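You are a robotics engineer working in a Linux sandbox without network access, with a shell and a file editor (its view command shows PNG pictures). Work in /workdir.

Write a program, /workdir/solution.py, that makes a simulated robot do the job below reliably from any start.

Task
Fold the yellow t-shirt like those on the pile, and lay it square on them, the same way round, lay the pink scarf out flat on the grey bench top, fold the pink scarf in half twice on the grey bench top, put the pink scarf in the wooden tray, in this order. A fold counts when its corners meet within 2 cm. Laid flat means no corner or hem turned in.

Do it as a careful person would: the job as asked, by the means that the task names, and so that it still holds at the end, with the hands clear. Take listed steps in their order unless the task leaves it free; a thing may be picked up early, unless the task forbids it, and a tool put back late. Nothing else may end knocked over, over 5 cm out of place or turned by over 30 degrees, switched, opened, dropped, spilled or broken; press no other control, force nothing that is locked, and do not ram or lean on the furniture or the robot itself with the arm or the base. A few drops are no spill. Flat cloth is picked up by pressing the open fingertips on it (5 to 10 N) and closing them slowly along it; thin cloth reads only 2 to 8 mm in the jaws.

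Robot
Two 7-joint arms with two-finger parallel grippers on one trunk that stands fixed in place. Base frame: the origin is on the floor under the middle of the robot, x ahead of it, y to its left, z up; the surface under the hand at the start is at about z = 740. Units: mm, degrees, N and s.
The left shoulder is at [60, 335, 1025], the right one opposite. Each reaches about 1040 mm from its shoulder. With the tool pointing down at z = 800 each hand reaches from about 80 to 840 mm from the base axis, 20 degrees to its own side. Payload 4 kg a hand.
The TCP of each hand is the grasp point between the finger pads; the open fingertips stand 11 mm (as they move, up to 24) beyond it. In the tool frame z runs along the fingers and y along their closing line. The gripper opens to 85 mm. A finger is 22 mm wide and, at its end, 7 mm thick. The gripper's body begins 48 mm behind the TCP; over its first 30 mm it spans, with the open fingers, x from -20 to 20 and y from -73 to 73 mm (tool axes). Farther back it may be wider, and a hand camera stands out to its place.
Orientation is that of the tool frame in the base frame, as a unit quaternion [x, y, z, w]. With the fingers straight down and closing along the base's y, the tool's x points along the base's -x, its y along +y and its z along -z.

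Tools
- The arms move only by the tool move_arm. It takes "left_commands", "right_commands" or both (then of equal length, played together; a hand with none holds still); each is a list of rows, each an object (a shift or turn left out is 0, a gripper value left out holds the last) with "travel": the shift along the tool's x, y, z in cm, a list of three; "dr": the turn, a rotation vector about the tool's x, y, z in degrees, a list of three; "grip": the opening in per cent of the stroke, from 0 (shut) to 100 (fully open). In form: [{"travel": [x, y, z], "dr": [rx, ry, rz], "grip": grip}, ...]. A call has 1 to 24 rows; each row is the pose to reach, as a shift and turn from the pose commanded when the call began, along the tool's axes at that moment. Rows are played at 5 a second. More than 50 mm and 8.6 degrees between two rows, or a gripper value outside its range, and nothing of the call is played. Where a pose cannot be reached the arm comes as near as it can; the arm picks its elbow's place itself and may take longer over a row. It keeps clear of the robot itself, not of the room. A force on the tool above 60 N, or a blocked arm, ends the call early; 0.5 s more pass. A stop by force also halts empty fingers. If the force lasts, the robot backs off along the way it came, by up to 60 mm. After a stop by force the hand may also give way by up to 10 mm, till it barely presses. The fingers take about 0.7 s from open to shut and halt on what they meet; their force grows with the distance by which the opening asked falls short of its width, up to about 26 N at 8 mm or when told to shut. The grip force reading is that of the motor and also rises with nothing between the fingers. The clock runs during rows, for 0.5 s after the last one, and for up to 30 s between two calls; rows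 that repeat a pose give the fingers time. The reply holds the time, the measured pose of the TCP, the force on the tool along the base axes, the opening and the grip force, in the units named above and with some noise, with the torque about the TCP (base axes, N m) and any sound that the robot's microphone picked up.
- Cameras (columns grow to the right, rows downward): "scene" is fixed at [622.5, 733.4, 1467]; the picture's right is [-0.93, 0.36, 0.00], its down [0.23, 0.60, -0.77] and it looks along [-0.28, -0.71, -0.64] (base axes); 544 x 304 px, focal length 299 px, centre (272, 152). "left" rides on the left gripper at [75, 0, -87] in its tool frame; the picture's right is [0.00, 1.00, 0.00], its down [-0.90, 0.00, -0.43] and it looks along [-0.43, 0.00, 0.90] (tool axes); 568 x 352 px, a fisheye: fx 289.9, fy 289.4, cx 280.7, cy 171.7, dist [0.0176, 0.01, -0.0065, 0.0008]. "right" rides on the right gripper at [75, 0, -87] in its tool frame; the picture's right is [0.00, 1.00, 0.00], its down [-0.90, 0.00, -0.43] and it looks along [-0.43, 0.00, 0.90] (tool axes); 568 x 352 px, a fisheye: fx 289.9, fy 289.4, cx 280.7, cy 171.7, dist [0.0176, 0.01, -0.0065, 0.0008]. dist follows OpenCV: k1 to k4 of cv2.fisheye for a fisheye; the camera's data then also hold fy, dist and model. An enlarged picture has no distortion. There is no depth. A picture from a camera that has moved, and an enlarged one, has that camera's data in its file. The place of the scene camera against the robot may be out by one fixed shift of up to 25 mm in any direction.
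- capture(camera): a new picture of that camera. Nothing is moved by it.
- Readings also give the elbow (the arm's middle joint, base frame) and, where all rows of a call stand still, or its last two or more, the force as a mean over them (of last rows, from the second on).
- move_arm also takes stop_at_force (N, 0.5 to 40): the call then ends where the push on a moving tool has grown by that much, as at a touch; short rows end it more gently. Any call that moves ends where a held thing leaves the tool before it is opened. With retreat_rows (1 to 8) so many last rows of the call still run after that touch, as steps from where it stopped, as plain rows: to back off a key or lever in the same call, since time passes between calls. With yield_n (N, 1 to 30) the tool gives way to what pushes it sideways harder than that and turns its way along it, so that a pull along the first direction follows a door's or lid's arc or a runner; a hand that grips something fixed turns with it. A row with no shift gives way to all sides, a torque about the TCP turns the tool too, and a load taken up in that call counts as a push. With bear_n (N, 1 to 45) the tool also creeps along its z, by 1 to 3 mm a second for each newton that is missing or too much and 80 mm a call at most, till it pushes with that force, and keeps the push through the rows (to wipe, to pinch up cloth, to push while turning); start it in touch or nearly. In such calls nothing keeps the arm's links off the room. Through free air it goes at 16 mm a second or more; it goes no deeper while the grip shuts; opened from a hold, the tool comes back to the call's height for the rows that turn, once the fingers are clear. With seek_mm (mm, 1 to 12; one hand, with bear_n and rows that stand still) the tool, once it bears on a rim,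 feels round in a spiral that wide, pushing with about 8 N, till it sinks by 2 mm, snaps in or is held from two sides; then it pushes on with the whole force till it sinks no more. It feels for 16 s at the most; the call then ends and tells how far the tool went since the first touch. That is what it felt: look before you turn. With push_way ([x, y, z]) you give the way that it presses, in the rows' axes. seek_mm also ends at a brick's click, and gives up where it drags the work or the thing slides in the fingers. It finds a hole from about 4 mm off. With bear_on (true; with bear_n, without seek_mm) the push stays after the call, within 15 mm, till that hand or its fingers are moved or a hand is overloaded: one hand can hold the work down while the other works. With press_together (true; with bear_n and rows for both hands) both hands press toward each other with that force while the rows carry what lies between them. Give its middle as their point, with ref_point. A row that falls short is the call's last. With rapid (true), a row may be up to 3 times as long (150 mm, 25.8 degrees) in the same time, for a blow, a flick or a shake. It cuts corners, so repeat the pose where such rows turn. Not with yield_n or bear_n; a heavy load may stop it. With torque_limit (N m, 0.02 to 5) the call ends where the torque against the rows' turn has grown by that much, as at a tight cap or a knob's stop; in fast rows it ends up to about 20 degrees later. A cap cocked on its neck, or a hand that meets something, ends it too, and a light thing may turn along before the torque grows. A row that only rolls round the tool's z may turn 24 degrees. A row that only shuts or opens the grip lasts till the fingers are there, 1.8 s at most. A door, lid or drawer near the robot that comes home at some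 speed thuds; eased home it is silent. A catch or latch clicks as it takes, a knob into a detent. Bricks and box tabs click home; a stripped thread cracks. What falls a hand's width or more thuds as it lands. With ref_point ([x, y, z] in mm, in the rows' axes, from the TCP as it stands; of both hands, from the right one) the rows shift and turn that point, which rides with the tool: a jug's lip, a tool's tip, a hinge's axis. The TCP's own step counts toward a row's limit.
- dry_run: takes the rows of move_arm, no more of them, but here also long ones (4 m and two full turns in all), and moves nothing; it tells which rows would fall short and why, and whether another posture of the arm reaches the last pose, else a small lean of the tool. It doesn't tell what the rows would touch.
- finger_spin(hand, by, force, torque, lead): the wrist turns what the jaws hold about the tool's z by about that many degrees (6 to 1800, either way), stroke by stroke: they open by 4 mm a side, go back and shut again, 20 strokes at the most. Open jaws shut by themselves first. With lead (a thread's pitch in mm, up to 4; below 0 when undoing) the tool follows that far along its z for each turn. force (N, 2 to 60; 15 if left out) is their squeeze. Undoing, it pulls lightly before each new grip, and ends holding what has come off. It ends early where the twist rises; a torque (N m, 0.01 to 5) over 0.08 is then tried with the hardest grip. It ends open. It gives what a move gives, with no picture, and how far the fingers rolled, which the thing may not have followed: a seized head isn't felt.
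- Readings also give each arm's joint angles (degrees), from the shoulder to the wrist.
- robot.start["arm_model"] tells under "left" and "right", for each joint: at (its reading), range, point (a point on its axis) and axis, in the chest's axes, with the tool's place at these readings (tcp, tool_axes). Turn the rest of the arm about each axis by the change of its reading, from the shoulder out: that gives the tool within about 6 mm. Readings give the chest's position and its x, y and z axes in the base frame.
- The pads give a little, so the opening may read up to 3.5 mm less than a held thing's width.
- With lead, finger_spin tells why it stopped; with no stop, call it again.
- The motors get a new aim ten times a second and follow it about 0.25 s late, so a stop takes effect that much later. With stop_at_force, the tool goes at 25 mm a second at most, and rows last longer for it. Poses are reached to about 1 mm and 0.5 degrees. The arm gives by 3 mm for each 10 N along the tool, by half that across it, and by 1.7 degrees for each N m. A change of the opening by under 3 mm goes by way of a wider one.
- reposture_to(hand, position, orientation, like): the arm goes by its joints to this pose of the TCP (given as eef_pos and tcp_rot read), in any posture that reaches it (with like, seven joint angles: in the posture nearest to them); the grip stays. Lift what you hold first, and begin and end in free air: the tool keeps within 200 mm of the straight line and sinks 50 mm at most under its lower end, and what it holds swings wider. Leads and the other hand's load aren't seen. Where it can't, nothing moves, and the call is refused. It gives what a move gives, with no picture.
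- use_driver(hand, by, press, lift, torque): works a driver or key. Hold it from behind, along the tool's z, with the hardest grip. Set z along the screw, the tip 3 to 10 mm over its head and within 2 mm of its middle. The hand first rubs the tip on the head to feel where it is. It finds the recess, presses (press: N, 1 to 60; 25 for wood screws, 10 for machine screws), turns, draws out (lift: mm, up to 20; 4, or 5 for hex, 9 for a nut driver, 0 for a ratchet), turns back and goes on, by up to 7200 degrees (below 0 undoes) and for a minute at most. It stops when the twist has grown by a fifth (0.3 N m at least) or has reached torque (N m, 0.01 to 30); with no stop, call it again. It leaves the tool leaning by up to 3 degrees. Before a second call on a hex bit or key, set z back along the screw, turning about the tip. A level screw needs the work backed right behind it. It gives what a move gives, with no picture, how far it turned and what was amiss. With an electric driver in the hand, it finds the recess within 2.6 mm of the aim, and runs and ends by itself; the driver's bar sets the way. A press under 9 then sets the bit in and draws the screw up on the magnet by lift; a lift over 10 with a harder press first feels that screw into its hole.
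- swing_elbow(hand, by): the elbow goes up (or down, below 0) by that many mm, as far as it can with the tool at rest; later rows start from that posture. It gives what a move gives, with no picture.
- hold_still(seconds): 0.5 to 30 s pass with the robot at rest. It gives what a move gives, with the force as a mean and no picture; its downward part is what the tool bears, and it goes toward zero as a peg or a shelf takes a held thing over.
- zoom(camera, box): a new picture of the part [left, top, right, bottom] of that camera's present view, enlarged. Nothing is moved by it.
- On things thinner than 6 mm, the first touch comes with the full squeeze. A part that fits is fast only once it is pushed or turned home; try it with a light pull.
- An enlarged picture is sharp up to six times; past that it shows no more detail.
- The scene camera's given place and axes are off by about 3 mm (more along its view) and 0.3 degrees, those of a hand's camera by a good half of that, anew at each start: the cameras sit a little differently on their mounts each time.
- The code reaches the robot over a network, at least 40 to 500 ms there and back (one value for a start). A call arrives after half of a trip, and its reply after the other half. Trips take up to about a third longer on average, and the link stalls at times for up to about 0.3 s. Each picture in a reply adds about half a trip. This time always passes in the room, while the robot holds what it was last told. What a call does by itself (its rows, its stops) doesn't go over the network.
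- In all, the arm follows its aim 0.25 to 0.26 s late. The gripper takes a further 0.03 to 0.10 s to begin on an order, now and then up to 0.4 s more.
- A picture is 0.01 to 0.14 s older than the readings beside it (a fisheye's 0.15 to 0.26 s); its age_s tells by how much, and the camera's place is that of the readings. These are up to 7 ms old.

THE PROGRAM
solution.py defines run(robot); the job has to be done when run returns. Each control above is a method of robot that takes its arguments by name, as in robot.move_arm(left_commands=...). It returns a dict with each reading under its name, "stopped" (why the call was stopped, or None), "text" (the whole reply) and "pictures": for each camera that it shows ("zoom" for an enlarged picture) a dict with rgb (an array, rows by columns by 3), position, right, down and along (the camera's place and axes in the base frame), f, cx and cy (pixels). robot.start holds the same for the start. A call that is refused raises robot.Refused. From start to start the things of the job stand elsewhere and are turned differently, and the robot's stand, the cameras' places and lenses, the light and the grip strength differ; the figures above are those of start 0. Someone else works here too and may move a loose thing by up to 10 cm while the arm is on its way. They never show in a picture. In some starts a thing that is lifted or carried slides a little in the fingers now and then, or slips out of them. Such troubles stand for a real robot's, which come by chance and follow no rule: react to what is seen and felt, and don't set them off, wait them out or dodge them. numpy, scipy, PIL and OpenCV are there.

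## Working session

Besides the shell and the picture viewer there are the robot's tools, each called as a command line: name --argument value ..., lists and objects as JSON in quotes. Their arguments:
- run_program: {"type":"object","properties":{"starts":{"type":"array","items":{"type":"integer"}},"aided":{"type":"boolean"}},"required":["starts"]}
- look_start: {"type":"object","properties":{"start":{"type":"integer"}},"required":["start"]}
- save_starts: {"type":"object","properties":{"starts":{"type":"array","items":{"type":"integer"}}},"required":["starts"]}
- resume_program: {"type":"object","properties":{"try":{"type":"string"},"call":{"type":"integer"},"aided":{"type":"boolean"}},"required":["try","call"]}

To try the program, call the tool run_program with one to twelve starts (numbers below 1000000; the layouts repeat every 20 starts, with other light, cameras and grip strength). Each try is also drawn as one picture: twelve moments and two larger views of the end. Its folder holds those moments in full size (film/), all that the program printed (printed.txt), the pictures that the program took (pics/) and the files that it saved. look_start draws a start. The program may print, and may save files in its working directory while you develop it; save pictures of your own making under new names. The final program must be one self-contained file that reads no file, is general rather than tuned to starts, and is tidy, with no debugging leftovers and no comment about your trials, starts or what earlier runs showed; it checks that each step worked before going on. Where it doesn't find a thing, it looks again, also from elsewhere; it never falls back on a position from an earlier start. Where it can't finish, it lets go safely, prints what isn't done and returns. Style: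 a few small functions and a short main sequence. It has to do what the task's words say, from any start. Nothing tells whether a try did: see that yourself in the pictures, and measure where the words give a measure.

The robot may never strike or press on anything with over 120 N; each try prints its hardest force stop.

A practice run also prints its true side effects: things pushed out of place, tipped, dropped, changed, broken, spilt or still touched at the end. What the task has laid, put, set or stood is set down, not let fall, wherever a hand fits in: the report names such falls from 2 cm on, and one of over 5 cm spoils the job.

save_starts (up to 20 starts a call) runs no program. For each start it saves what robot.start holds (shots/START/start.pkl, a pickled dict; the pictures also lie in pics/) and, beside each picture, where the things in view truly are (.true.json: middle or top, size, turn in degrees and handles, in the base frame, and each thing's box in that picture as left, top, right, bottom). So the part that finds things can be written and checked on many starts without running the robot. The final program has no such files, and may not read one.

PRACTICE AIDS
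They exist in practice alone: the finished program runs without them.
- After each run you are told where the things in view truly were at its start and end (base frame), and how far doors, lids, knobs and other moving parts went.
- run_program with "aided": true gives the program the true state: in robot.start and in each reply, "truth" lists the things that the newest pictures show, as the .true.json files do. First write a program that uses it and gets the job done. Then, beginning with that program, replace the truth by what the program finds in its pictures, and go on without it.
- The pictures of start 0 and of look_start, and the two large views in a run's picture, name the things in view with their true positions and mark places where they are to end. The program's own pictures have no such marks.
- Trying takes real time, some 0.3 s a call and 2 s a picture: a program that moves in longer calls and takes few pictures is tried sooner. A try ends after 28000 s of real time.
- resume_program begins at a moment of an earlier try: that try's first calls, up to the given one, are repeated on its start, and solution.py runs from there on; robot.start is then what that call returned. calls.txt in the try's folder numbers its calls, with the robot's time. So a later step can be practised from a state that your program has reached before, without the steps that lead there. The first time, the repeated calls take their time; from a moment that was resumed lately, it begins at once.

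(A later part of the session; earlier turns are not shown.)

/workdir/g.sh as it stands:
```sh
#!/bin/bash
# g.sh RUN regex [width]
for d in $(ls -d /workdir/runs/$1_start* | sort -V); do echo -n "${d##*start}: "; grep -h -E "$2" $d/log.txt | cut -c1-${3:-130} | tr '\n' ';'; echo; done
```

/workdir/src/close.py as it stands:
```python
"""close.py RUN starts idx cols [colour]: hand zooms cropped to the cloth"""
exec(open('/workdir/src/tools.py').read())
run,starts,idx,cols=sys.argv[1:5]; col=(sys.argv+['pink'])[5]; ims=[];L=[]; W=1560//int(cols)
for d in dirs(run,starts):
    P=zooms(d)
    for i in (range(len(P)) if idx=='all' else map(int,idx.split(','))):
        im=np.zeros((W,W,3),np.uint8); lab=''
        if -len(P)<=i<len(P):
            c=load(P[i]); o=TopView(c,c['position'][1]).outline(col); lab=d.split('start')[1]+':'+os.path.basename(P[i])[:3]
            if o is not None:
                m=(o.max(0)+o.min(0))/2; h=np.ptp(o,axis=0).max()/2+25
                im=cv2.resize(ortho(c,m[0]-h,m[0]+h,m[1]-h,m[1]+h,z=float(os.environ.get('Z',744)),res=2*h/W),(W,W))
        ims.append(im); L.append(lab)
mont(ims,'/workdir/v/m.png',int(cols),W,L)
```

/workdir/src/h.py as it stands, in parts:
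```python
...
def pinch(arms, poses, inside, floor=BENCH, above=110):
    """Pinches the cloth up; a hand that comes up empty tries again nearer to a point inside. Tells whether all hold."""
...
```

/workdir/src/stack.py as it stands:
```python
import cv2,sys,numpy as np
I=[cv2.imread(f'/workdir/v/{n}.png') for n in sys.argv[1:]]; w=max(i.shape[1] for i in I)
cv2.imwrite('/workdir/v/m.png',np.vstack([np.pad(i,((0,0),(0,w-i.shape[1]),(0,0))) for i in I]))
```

View /workdir/v/m.png

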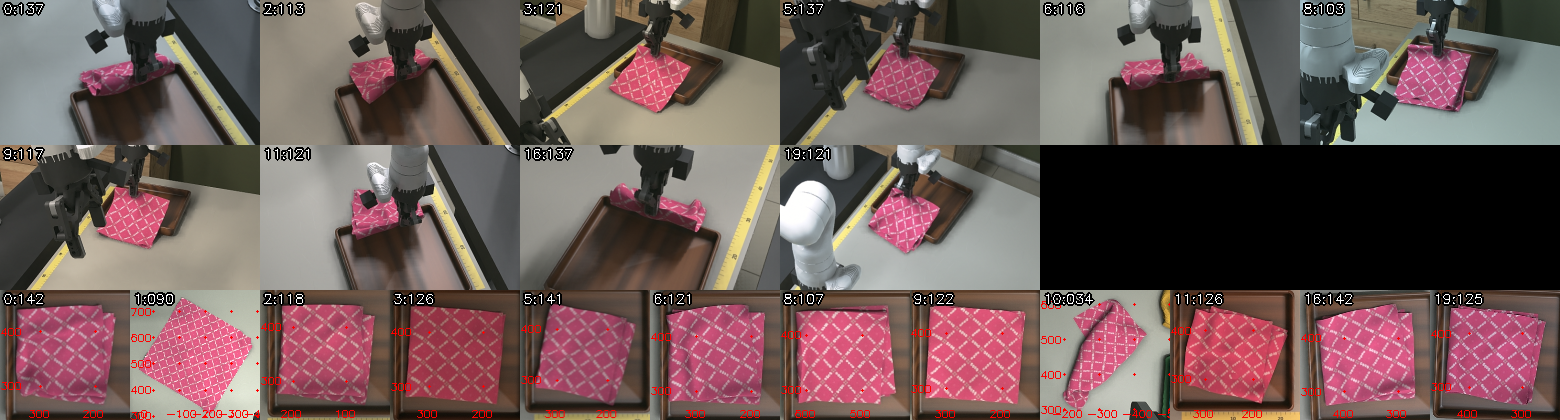

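```bash
cd /workdir
./g.sh 026 "^>> (hung|fold|squeezed|squared|slid|raised|intray)" 100 | sed -E 's/>> //g; s/\. /,/g; s/^([0-9]+): hung[^;]*;fold[^;]*;/\1: /; s/ z \[[^]]*\]//2g'; grep -h '!' runs/026_start{3,5}/log.txt | cut -c1-170; grep -h -B1 '!' runs/026_start{3,5}/log.txt | grep laid | cut -c1-100; for s in 0 3 5 6 9 19; do grep -E "^(shut|lift)" runs/026_start$s/log.txt | tail -2 | grep -o " w[0-9.]*" | tr '\n' ' '; done; python3 src/close.py 026 1,10,5 1,2,3,4,5,6 9; cp v/m.png v/a.png; python3 src/close.py 023 6,15 3,4,5,6 8; cp v/m.png v/b.png; python3 src/close.py 021 2,4 3,4,5,6 8; cp v/m.png v/c.png; python3 src/stack.py a b c
```

```text
0: hung  [[-8,5],[0,-5],[2,0],[6,0]] z [57 34 36 40] max 15;fold [173,171.] [[-18,4],[8,-6],[6,1],[4,0]] max 28;squeezed  [[-7,0],[6,-3],[6,4],[-4,-1]] max 13;squared [177,170.] [[-12,3],[6,-5],[4,2],[2,0]] max 19;slid [175,174.] [[-13,3],[6,-5],[4,2],[3,0]] max 20;raised  [[-7,1],[12,-9],[8,-1],[-13,9]] max 31;intray [183,183.] [[-2,-1],[10,-10],[8,-3],[-16,14]] max 35;
1: 
2: hung  [[-10,3],[-6,-12],[5,-5],[12,13]] z [31 15 15 37] max 30;fold [183,181.] [[-9,1],[9,-11],[10,-5],[-11,14]] max 32;squeezed  [[-6,2],[4,-3],[4,1],[-3,0]] max 11;squared [180,174.] [[-7,2],[7,-5],[8,0],[-8,4]] max 17;slid [181,176.] [[-8,1],[7,-7],[8,-2],[-8,8]] max 21;raised  [[-4,2],[7,-7],[8,-4],[-10,9]] max 23;intray [176,186.] [[6,-3],[5,-6],[5,-4],[-17,14]] max 29;
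3: hung  [[-13,6],[-14,-6],[12,-8],[15,8]] z [57 34 35 55] max 31;fold [198,173.] [[-17,6],[9,-6],[12,-7],[-5,6]] max 31;squeezed  [[-8,1],[4,4],[5,3],[-1,-8]] max 13;squared [175,171.] [[-10,1],[6,-2],[6,0],[-3,1]] max 16;slid [178,172.] [[-10,0],[7,-2],[7,0],[-3,3]] max 17;raised  [[-10,1],[5,-3],[6,-2],[-1,4]] max 16;intray [177,172.] [[-4,0],[3,-1],[4,-1],[-2,2]] max 8;
5: hung  [[-21,-24],[-7,-2],[7,10],[20,16]] z [82 56 73 79] max 57;fold [172,174.] [[-6,-25],[18,-4],[-5,15],[-6,15]] max 40;squeezed  [[-13,-16],[5,6],[5,6],[2,4]] max 28;squared [171,170.] [[-12,-21],[11,-2],[1,12],[0,12]] max 35;slid [171,173.] [[-11,-22],[12,-3],[0,13],[-1,13]] max 36;raised  [[2,-16],[8,-3],[-4,10],[-6,8]] max 26;intray [175,174.] [[11,-6],[8,-4],[-8,6],[-11,3]] max 23;
6: hung  [[-7,3],[-1,-1],[2,1],[7,-4]] z [41 31 33 36] max 15;fold [173,172.] [[-10,2],[4,0],[4,2],[2,-4]] max 15;squeezed  [[-10,2],[3,0],[4,2],[3,-3]] max 14;squared [174,170.] [[-11,3],[3,-1],[5,2],[2,-4]] max 16;slid [175,169.] [[-10,2],[3,-1],[5,2],[2,-4]] max 15;raised  [[-4,-1],[10,-5],[11,-2],[-16,8]] max 29;intray [180,183.] [[2,-3],[10,-5],[9,-2],[-20,10]] max 33;
8: hung  [[-7,-2],[0,6],[2,4],[4,-8]] z [68 57 54 67] max 14;fold [175,172.] [[-10,-2],[4,5],[8,2],[-1,-4]] max 18;squeezed  [[-5,1],[2,3],[3,0],[1,-4]] max 8;squared [175,172.] [[-8,-1],[3,3],[5,2],[0,-3]] max 13;slid [174,174.] [[-8,-1],[3,3],[5,2],[0,-3]] max 12;raised  [[-3,-1],[7,5],[10,5],[-15,-10]] max 29;intray [180,181.] [[0,0],[9,6],[10,7],[-18,-12]] max 33;
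9: hung  [[-10,0],[0,-2],[3,2],[7,-1]] z [71 49 56 60] max 17;fold [176,171.] [[-40,-10],[16,2],[12,7],[10,0]] max 57;squeezed  [[-37,-7],[14,2],[13,6],[11,-1]] max 52;squared [175,170.] [[-40,-6],[16,1],[13,6],[10,-1]] max 55;slid [177,170.] [[-43,-7],[19,2],[15,6],[10,0]] max 62;raised  [[-37,-3],[16,-1],[12,4],[10,-1]] max 53;intray [175,170.] [[-5,0],[5,0],[2,3],[-2,-3]] max 9;
10: 
11: hung  [[-24,5],[-15,3],[10,-7],[29,-2]] z [80 40 38 73] max 53;fold [189,179.] [[-33,3],[16,0],[22,-8],[-5,6]] max 56;squeezed  [[-18,1],[9,1],[9,-4],[-1,3]] max 28;squared [185,174.] [[-26,3],[12,-3],[18,-8],[-4,7]] max 45;slid [186,175.] [[-26,4],[12,-3],[18,-8],[-3,8]] max 45;raised  [[-21,11],[15,-7],[17,-14],[-12,10]] max 44;intray [198,176.] [[-18,11],[16,-7],[16,-15],[-14,12]] max 42;
16: hung  [[-16,3],[-10,-5],[8,-4],[18,7]] z [56 36 40 63] max 33;fold [185,171.] [[-16,7],[12,-6],[12,-6],[-8,4]] max 30;squeezed  [[-6,1],[4,3],[7,0],[-5,-4]] max 13;squared [181,170.] [[-11,4],[9,-3],[9,-3],[-8,3]] max 20;slid [183,172.] [[-11,5],[9,-4],[10,-4],[-8,3]] max 23;raised  [[-9,2],[11,-6],[11,-6],[-13,10]] max 28;intray [182,181.] [[-3,1],[11,-7],[11,-7],[-19,12]] max 34;
19: hung  [[-10,8],[-6,-4],[6,-4],[10,0]] z [54 32 33 35] max 21;fold [173,178.] [[-22,11],[8,-5],[7,-4],[7,-1]] max 34;squeezed  [[-12,2],[5,-2],[6,0],[2,0]] max 18;squared [175,172.] [[-16,5],[6,-3],[5,-2],[5,0]] max 23;slid [172,176.] [[-17,6],[6,-3],[5,-2],[5,0]] max 25;raised  [[-12,9],[8,-3],[7,-3],[-2,-3]] max 23;intray [182,176.] [[-6,10],[7,-5],[6,-5],[-7,1]] max 19;
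   ! 69 left hand out of reach, approached as far as the arm can: row 3 (row 3: the arm would meet the robot's body; short by 5.0 mm and 1.0 degrees)
   ! 70 left hand out of reach, approached as far as the arm can: row 1 (row 1: the arm would meet the robot's body; short by 108.0 mm and 0.0 degrees)
   ! 83 left hand out of reach, approached as far as the arm can: row 4 (row 4: the arm would meet the robot's body; short by 19.0 mm and 1.0 degrees)
laid      1111/127.4 | l [435, 5, 752, 90, 30, 0] e1 F[0, -1, 0] w3.7 el224 q-71 | r [435, -116, 751
laid      1310/150.6 | l [435, 3, 751, 90, 30, 0] e2 F[1, 0, 0] w2.9 el172 q-84 | r [438, -117, 752,
 w10.6  w2.2  w3.0  w3.0  w2.9  w2.9  w2.6  w2.4  w3.3  w3.3  w2.7  w2.7 
```

View /workdir/v/m.png

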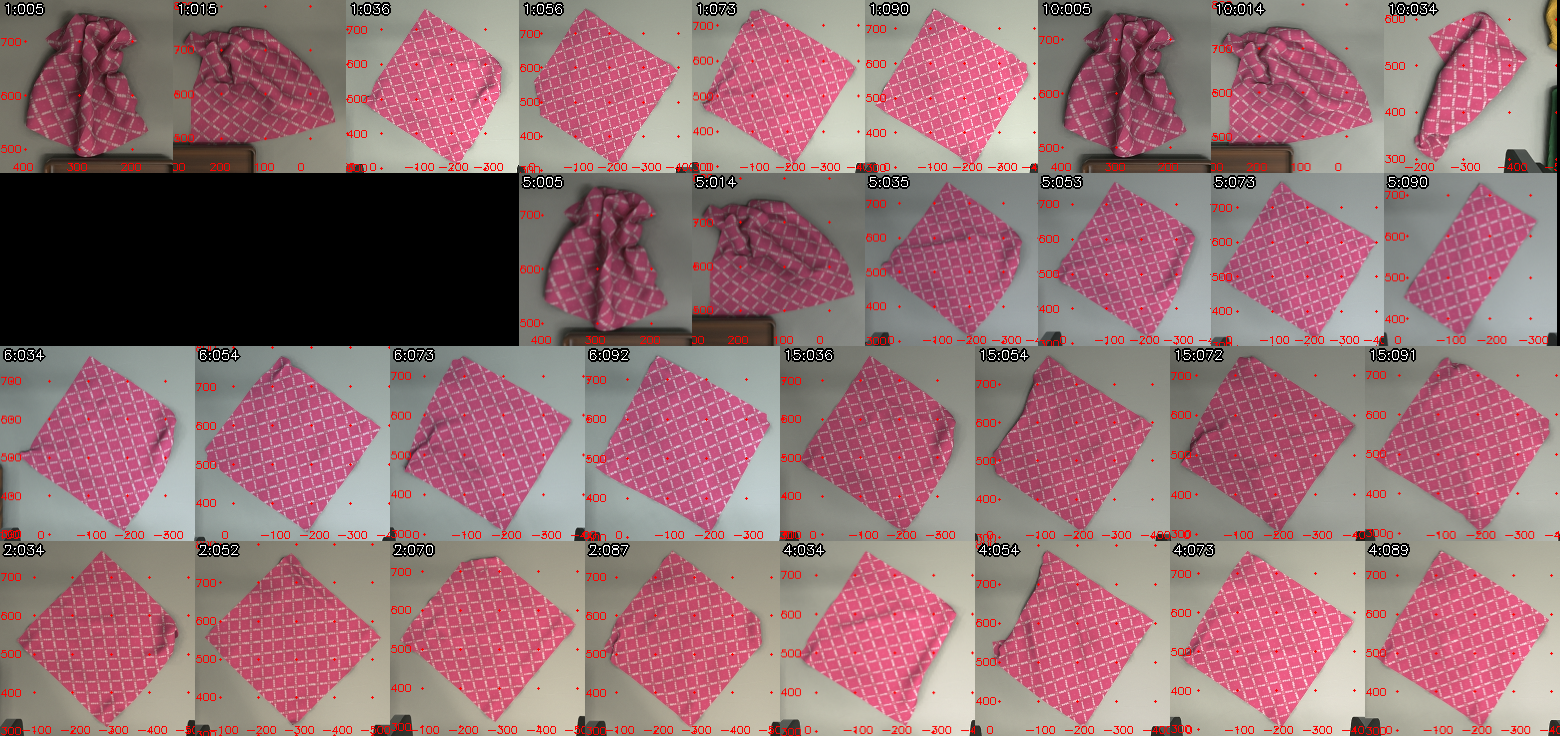

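```bash
cd /workdir; ls src; cat src/b.sh b.sh 2>/dev/null; cat g.sh src/g.sh 2>/dev/null
```

```text
base.py
cam.py
close.py
dev.py
e1.py
e10.py
e11.py
e12.py
e13.py
e14.py
e15.py
e16.py
e17.py
e18.py
e19.py
e2.py
e20.py
e21.py
e3.py
e4.py
e5.py
e6.py
e7.py
e8.py
e9.py
fake.py
h.py
kin.py
lib.py
m.py
mont.py
pics.py
sides.py
stack.py
tools.py
v.py
view.py
#!/bin/bash
cd /workdir; cat src/m.py src/v.py src/dev.py src/h.py "${@/#/src/}" > solution.py; python3 -c "import ast;ast.parse(open('solution.py').read())"
#!/bin/bash
# g.sh RUN regex [width]
for d in $(ls -d /workdir/runs/$1_start* | sort -V); do echo -n "${d##*start}: "; grep -h -E "$2" $d/log.txt | cut -c1-${3:-130} | tr '\n' ';'; echo; done
```

```bash
cd /workdir/src; cat m.py v.py
```

```text
import itertools
from collections import namedtuple

import cv2
import numpy as np
from scipy.ndimage import maximum_filter1d
from scipy.spatial import cKDTree
from scipy.spatial.transform import Rotation as Rot

HANDS = ("left", "right")
SIDE = {"left": 1, "right": -1}
SHOULDER = {"left": np.array([60.0, 335.0, 1025.0]), "right": np.array([60.0, -335.0, 1025.0])}
UPPER_ARM, FOREARM, HAND, FINGERTIP = 421.0, 314.0, 334.0, 24.0
BENCH = 740.0
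DOWN = Rot.from_quat([1, 0, 0, 0])
norm = np.linalg.norm


# ---------------------------------------------------------------- geometry

def vec(*parts):
    return np.hstack(parts).astype(float)


def unit(v):
    return np.asarray(v, float) / (norm(v) + 1e-9)


def left_of(v):
    return vec(-v[1], v[0])


def bearing(v):
    return np.degrees(np.arctan2(v[1], v[0]))


def heading(degrees):
    return vec(np.cos(np.radians(degrees)), np.sin(np.radians(degrees)))


def wrap(angle, period=360):
    return (angle + period / 2) % period - period / 2


# ---------------------------------------------------------------- moving

def attitude(pose):
    """A pose is x, y, z of the shut fingertips, yaw, the fingers' lean toward x and y, and the opening."""
    return Rot.from_rotvec([pose[5], -pose[4], 0], degrees=True) * Rot.from_euler("z", pose[3], degrees=True) * DOWN


def tcp(pose):
    return pose[:3] - attitude(pose).apply([0, 0, FINGERTIP])


def lowest_at(pose, z):
    """The pose, raised or lowered so that the lowest corner of the fingers is at height z."""
    wide, short = pose[6] / 2 + 7, 13 * (max(pose[6] - 14, 0) / 71) ** 2.15
    corners = attitude(pose).apply([[x, y, -short] for x in (-11, 11) for y in (-wide, wide)])
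    return vec(pose[:2], z - corners[:, 2].min(), pose[3:])


def within_reach(hand, pose):
    """The pose, with the fingers leaning as far as the arm needs to get there."""
    pose = pose.copy()
    out = unit((pose[:3] - SHOULDER[hand])[:2])
    for _ in range(85):
        along = attitude(pose).apply([0, 0, 1])
        wrist = pose[:3] - HAND * along - SHOULDER[hand]
        d = norm(wrist)
        if d < 262:
            pose[4:6] -= out
            continue
        if norm((wrist + SHOULDER[hand])[:2]) < 268:
            pose[4:6] -= unit(pose[:2])
            continue
        if d < UPPER_ARM + FOREARM - 18:
            slope = np.arcsin(wrist[2] / d) - np.arccos(np.clip((d * d + FOREARM**2 - UPPER_ARM**2) / (2 * d * FOREARM), -1, 1))
            if along @ vec(np.cos(slope) * unit(wrist[:2]), np.sin(slope)) > np.cos(np.radians(108)):
                break
        pose[4:6] += out
    return pose


class Arms:
    """Moves the hands through poses given in the base frame."""

    def __init__(self, robot):
        self.robot, self.last = robot, dict(robot.start)
        self.pose = {h: self.measured(h, -100 * SIDE[h] * np.sign(self.last[h + "_joint angles"][6])) for h in HANDS}

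    def measured(self, hand, yaw_near):
        turn = Rot.from_quat(self.last[hand + "_tcp_rot"])
        along = turn.apply([0, 0, 1])
        lean = unit(along[:2]) * np.degrees(np.arccos(np.clip(-along[2], -1, 1)))
        yaw = bearing((Rot.from_rotvec([-lean[1], lean[0], 0], degrees=True) * turn).apply([1, 0, 0]))
        return vec(self.last[hand + "_eef_pos"] + FINGERTIP * along, yaw_near + wrap(yaw - yaw_near), lean, self.last[hand + "_width"])

    def at(self, hand, xy=None, z=None, yaw=None, lean=None, gap=None):
        pose = self.pose[hand].copy()
        for part, value in ((slice(0, 2), xy), (2, z), (3, yaw), (slice(4, 6), lean), (6, gap)):
            if value is not None:
                pose[part] = value
        return pose

    def rows(self, hand, poses):
        start, back = tcp(self.pose[hand]), attitude(self.pose[hand]).inv()
        return [{"travel": (back.apply(tcp(p) - start) / 10).tolist(), "dr": (back * attitude(p)).as_rotvec(degrees=True).tolist(),
                 "grip": float(np.clip(p[6] / 0.85, 0, 100))} for p in poses]

    def plan(self, goals, step, turn):
        path = {h: [self.pose[h]] for goal in goals for h in goal}
        for goal in goals:
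            ends = {h: within_reach(h, goal[h]) if h in goal else path[h][-1] for h in path}
            fewest = max(int(max(norm((ends[h] - path[h][-1])[:3]) / step, norm((ends[h] - path[h][-1])[3:6]) / turn)) for h in path) + 1
            for n in range(fewest, fewest + 40):
                legs = {h: [within_reach(h, vec(p[:6], ends[h][6])) for p in np.linspace(path[h][-1], ends[h], n + 1)[1:]] for h in path}
                if all(np.degrees((attitude(a).inv() * attitude(b)).magnitude()) <= turn for h in path for a, b in zip(path[h][-1:] + legs[h], legs[h])):
                    break
            else:
                legs = {h: list(np.linspace(path[h][-1], ends[h], 2 * fewest + 1)[1:]) for h in path}
            for h in path:
                path[h] += legs[h]
        return path

    def elbow_inward(self, hand):
        wrist = self.pose[hand][:3] - attitude(self.pose[hand]).apply([0, 0, HAND]) - SHOULDER[hand]
        return -SIDE[hand] * (self.last[hand + "_elbow"] - SHOULDER[hand])[:2] @ left_of(unit(wrist[:2]))

    def raise_elbows(self):
        for hand in HANDS:
            if self.elbow_inward(hand) > 80:
                self.last.update(self.robot.swing_elbow(hand=hand, by=float(self.elbow_inward(hand) ** 2 / 520)))

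    def move(self, *goals, step=45.0, **options):
        """Goes through the goals, each a pose by hand. Tells whether it got to the end."""
        rapid = step > 46
        path = self.plan(goals, step, 25 if rapid else 8.4)
        for first in range(1, max(map(len, path.values())), 24):
            part = {h: poses[first:first + 24] for h, poses in path.items()}
            commands = {h + "_commands": self.rows(h, poses) for h, poses in part.items()}
            self.last.update(self.robot.move_arm(**commands, **options, **({"rapid": True} if rapid else {})))
            now = {h: self.measured(h, poses[len(poses) // 2][3]) for h, poses in part.items()}
            short = self.last["stopped"] or any(norm((now[h] - part[h][-1])[:3]) > 25 for h in part)
            for h, poses in part.items():
                self.pose[h] = vec(now[h][:6], poses[-1][6]) if short else poses[-1]
            if short:
                return False
        return True


# ---------------------------------------------------------------- seeing

HUES = {"yellow": (41, 10, 0.53), "pink": (335, 22, 0.22), "teal": (183, 22, 0.4), "brown": (16, 14, 0.25)}
BENCH_X = (195, 985)
Corner = namedtuple("Corner", "xy out bend")


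def project(camera, points):
    d = np.asarray(points, float) - camera["position"]
    x, y, z = d @ camera["right"], d @ camera["down"], d @ camera["along"]
    if camera.get("model") == "fisheye":
        r = np.hypot(x, y) + 1e-9
        angle = np.arctan2(r, z)
        scale = angle * np.polyval([*camera["dist"][::-1], 1], angle**2) / r
    else:
        scale = 1 / np.maximum(z, 1e-3)
    return np.stack([camera["cx"] + camera["f"] * x * scale, camera["cy"] + camera.get("fy", camera["f"]) * y * scale], -1)


def disc(radius):
    return cv2.getStructuringElement(cv2.MORPH_ELLIPSE, (2 * radius + 1,) * 2)


class TopView:
    """A picture redrawn from above on a level plane, 1 mm to the pixel; columns run along x and rows along y."""

    def __init__(self, camera, y, z=BENCH + 3, span=420):
        self.origin = vec(BENCH_X[0], round(y) - span)
        ys, xs = np.mgrid[:2 * span, :BENCH_X[1] - BENCH_X[0]]
        where = project(camera, np.dstack([xs + self.origin[0], ys + self.origin[1], np.full(xs.shape, z)])).astype(np.float32)
        rgb = cv2.remap(np.asarray(camera["rgb"], np.float32), where, None, cv2.INTER_LINEAR)
        self.seen = rgb.max(2) > 0
        pale = rgb[(rgb.min(2) > 0.62 * rgb.max(2)) & (rgb.min(2) > 55)]
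        self.rgb = rgb / (np.median(pale, 0) if len(pale) else np.float32(128))
        self.hue, self.saturation, self.value = cv2.split(cv2.cvtColor(cv2.GaussianBlur(self.rgb, (0, 0), 1), cv2.COLOR_RGB2HSV))

    def coloured(self, colour):
        hue, spread, saturation = HUES[colour]
        return ((abs(wrap(self.hue - hue)) < spread) & (self.saturation > saturation) & (self.value > 0.2)).astype(np.uint8)

    def outline(self, colour):
        """The outline of the largest patch of that colour, in the base frame; None if there is none."""
        mask = cv2.morphologyEx(cv2.morphologyEx(self.coloured(colour), cv2.MORPH_CLOSE, disc(3)), cv2.MORPH_OPEN, disc(2))
        patch = max(cv2.findContours(mask, cv2.RETR_EXTERNAL, cv2.CHAIN_APPROX_NONE)[0], key=cv2.contourArea, default=None)
        return None if patch is None or cv2.contourArea(patch) < 5000 else evenly(cv2.approxPolyDP(patch, 1, True)[:, 0] + self.origin)


def rectangle(outline, near=0.0):
    """Middle, bearing (the side nearest to the given one) and size of the tightest rectangle round an outline."""
    middle, _, angle = cv2.minAreaRect(np.float32(outline))
    angle = near + wrap(angle - near, 90)
    return vec(middle), angle, vec(np.ptp(outline @ heading(angle)), np.ptp(outline @ heading(angle + 90)))


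def evenly(polygon):
    """Points every 3 mm along a polygon, anticlockwise."""
    ring = np.vstack([polygon, polygon[:1]])[::1 if cv2.contourArea(np.float32(polygon), True) > 0 else -1]
    run = vec(0, np.cumsum(norm(np.diff(ring, axis=0), axis=1)))
    return np.stack([np.interp(np.arange(0, run[-1], 3), run, axis) for axis in ring.T], 1)


def chords(outline, back, ahead):
    d = np.roll(outline, -ahead, 0) - np.roll(outline, back, 0)
    return d / (norm(d, axis=1, keepdims=True) + 1e-9)


def corners(outline, least=40, legs=10):
    """Place, outward bearing and bend of each outer corner of an outline, the sharpest first."""
    before, after = bearing(chords(outline, legs, 0).T), bearing(chords(outline, 0, legs).T)
    bend = wrap(after - before)
    peaks = np.flatnonzero((bend == maximum_filter1d(bend, 2 * legs + 1, mode="wrap")) & (bend > least))
    found = []
    for i in peaks[np.argsort(-bend[peaks])]:
        out, near = before[i] + bend[i] / 2 - 90, np.roll(outline, legs // 2 - i, 0)[:legs + 1]
        found.append(Corner(near[np.argmax(near @ heading(out))], wrap(out), bend[i]))
    return found


def placed(points, origin, angle):
    return np.asarray(points, float) @ np.array([heading(angle), heading(angle + 90)]) + origin


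def fit(polygon, outline):
    """Lays a polygon along as much of an outline as it can: the share of it that matches, its origin and its bearing."""
    shape, tangents = evenly(polygon), chords(outline, 2, 2)
    tree = cKDTree(np.hstack([outline, 14 * tangents]))
    best = (0, outline.mean(0), 0)
    for seen, own in itertools.product(corners(outline)[:9], corners(shape, 70)):
        angle = seen.out - own.out
        origin = seen.xy - placed(own.xy, 0, angle)
        for slack in (45, 35, 25, 18, 14, 12, 12):
            points = placed(shape[::3], origin, angle)
            distance, i = tree.query(np.hstack([points, 14 * chords(points, 1, 1)]))
            weight, (tx, ty) = np.exp(-(distance / slack) ** 2), tangents[i].T
            rows = np.stack([-ty, tx, ((points - origin) * tangents[i]).sum(1) / 200], 1)
            misses = ((outline[i] - points) * rows[:, :2]).sum(1)
            change = np.linalg.solve(rows.T * weight @ rows + 0.3 * np.eye(3), rows.T * weight @ misses)
            origin, angle = origin + change[:2], angle + np.degrees(change[2] / 200)
        best = max(best, (weight.mean(), origin, wrap(angle)), key=lambda found: found[0])
    return best


HALF_SHIRT = np.array([[0, 158], [255, 158], [252, 197], [328, 245], [396, 135], [438, 52], [420, 20]], float)
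SHIRT = np.vstack([HALF_SHIRT, HALF_SHIRT[::-1] * [1, -1]])
SCARF = 166 * np.array([[-1, 1], [-1, -1], [1, -1], [1, 1]])
```

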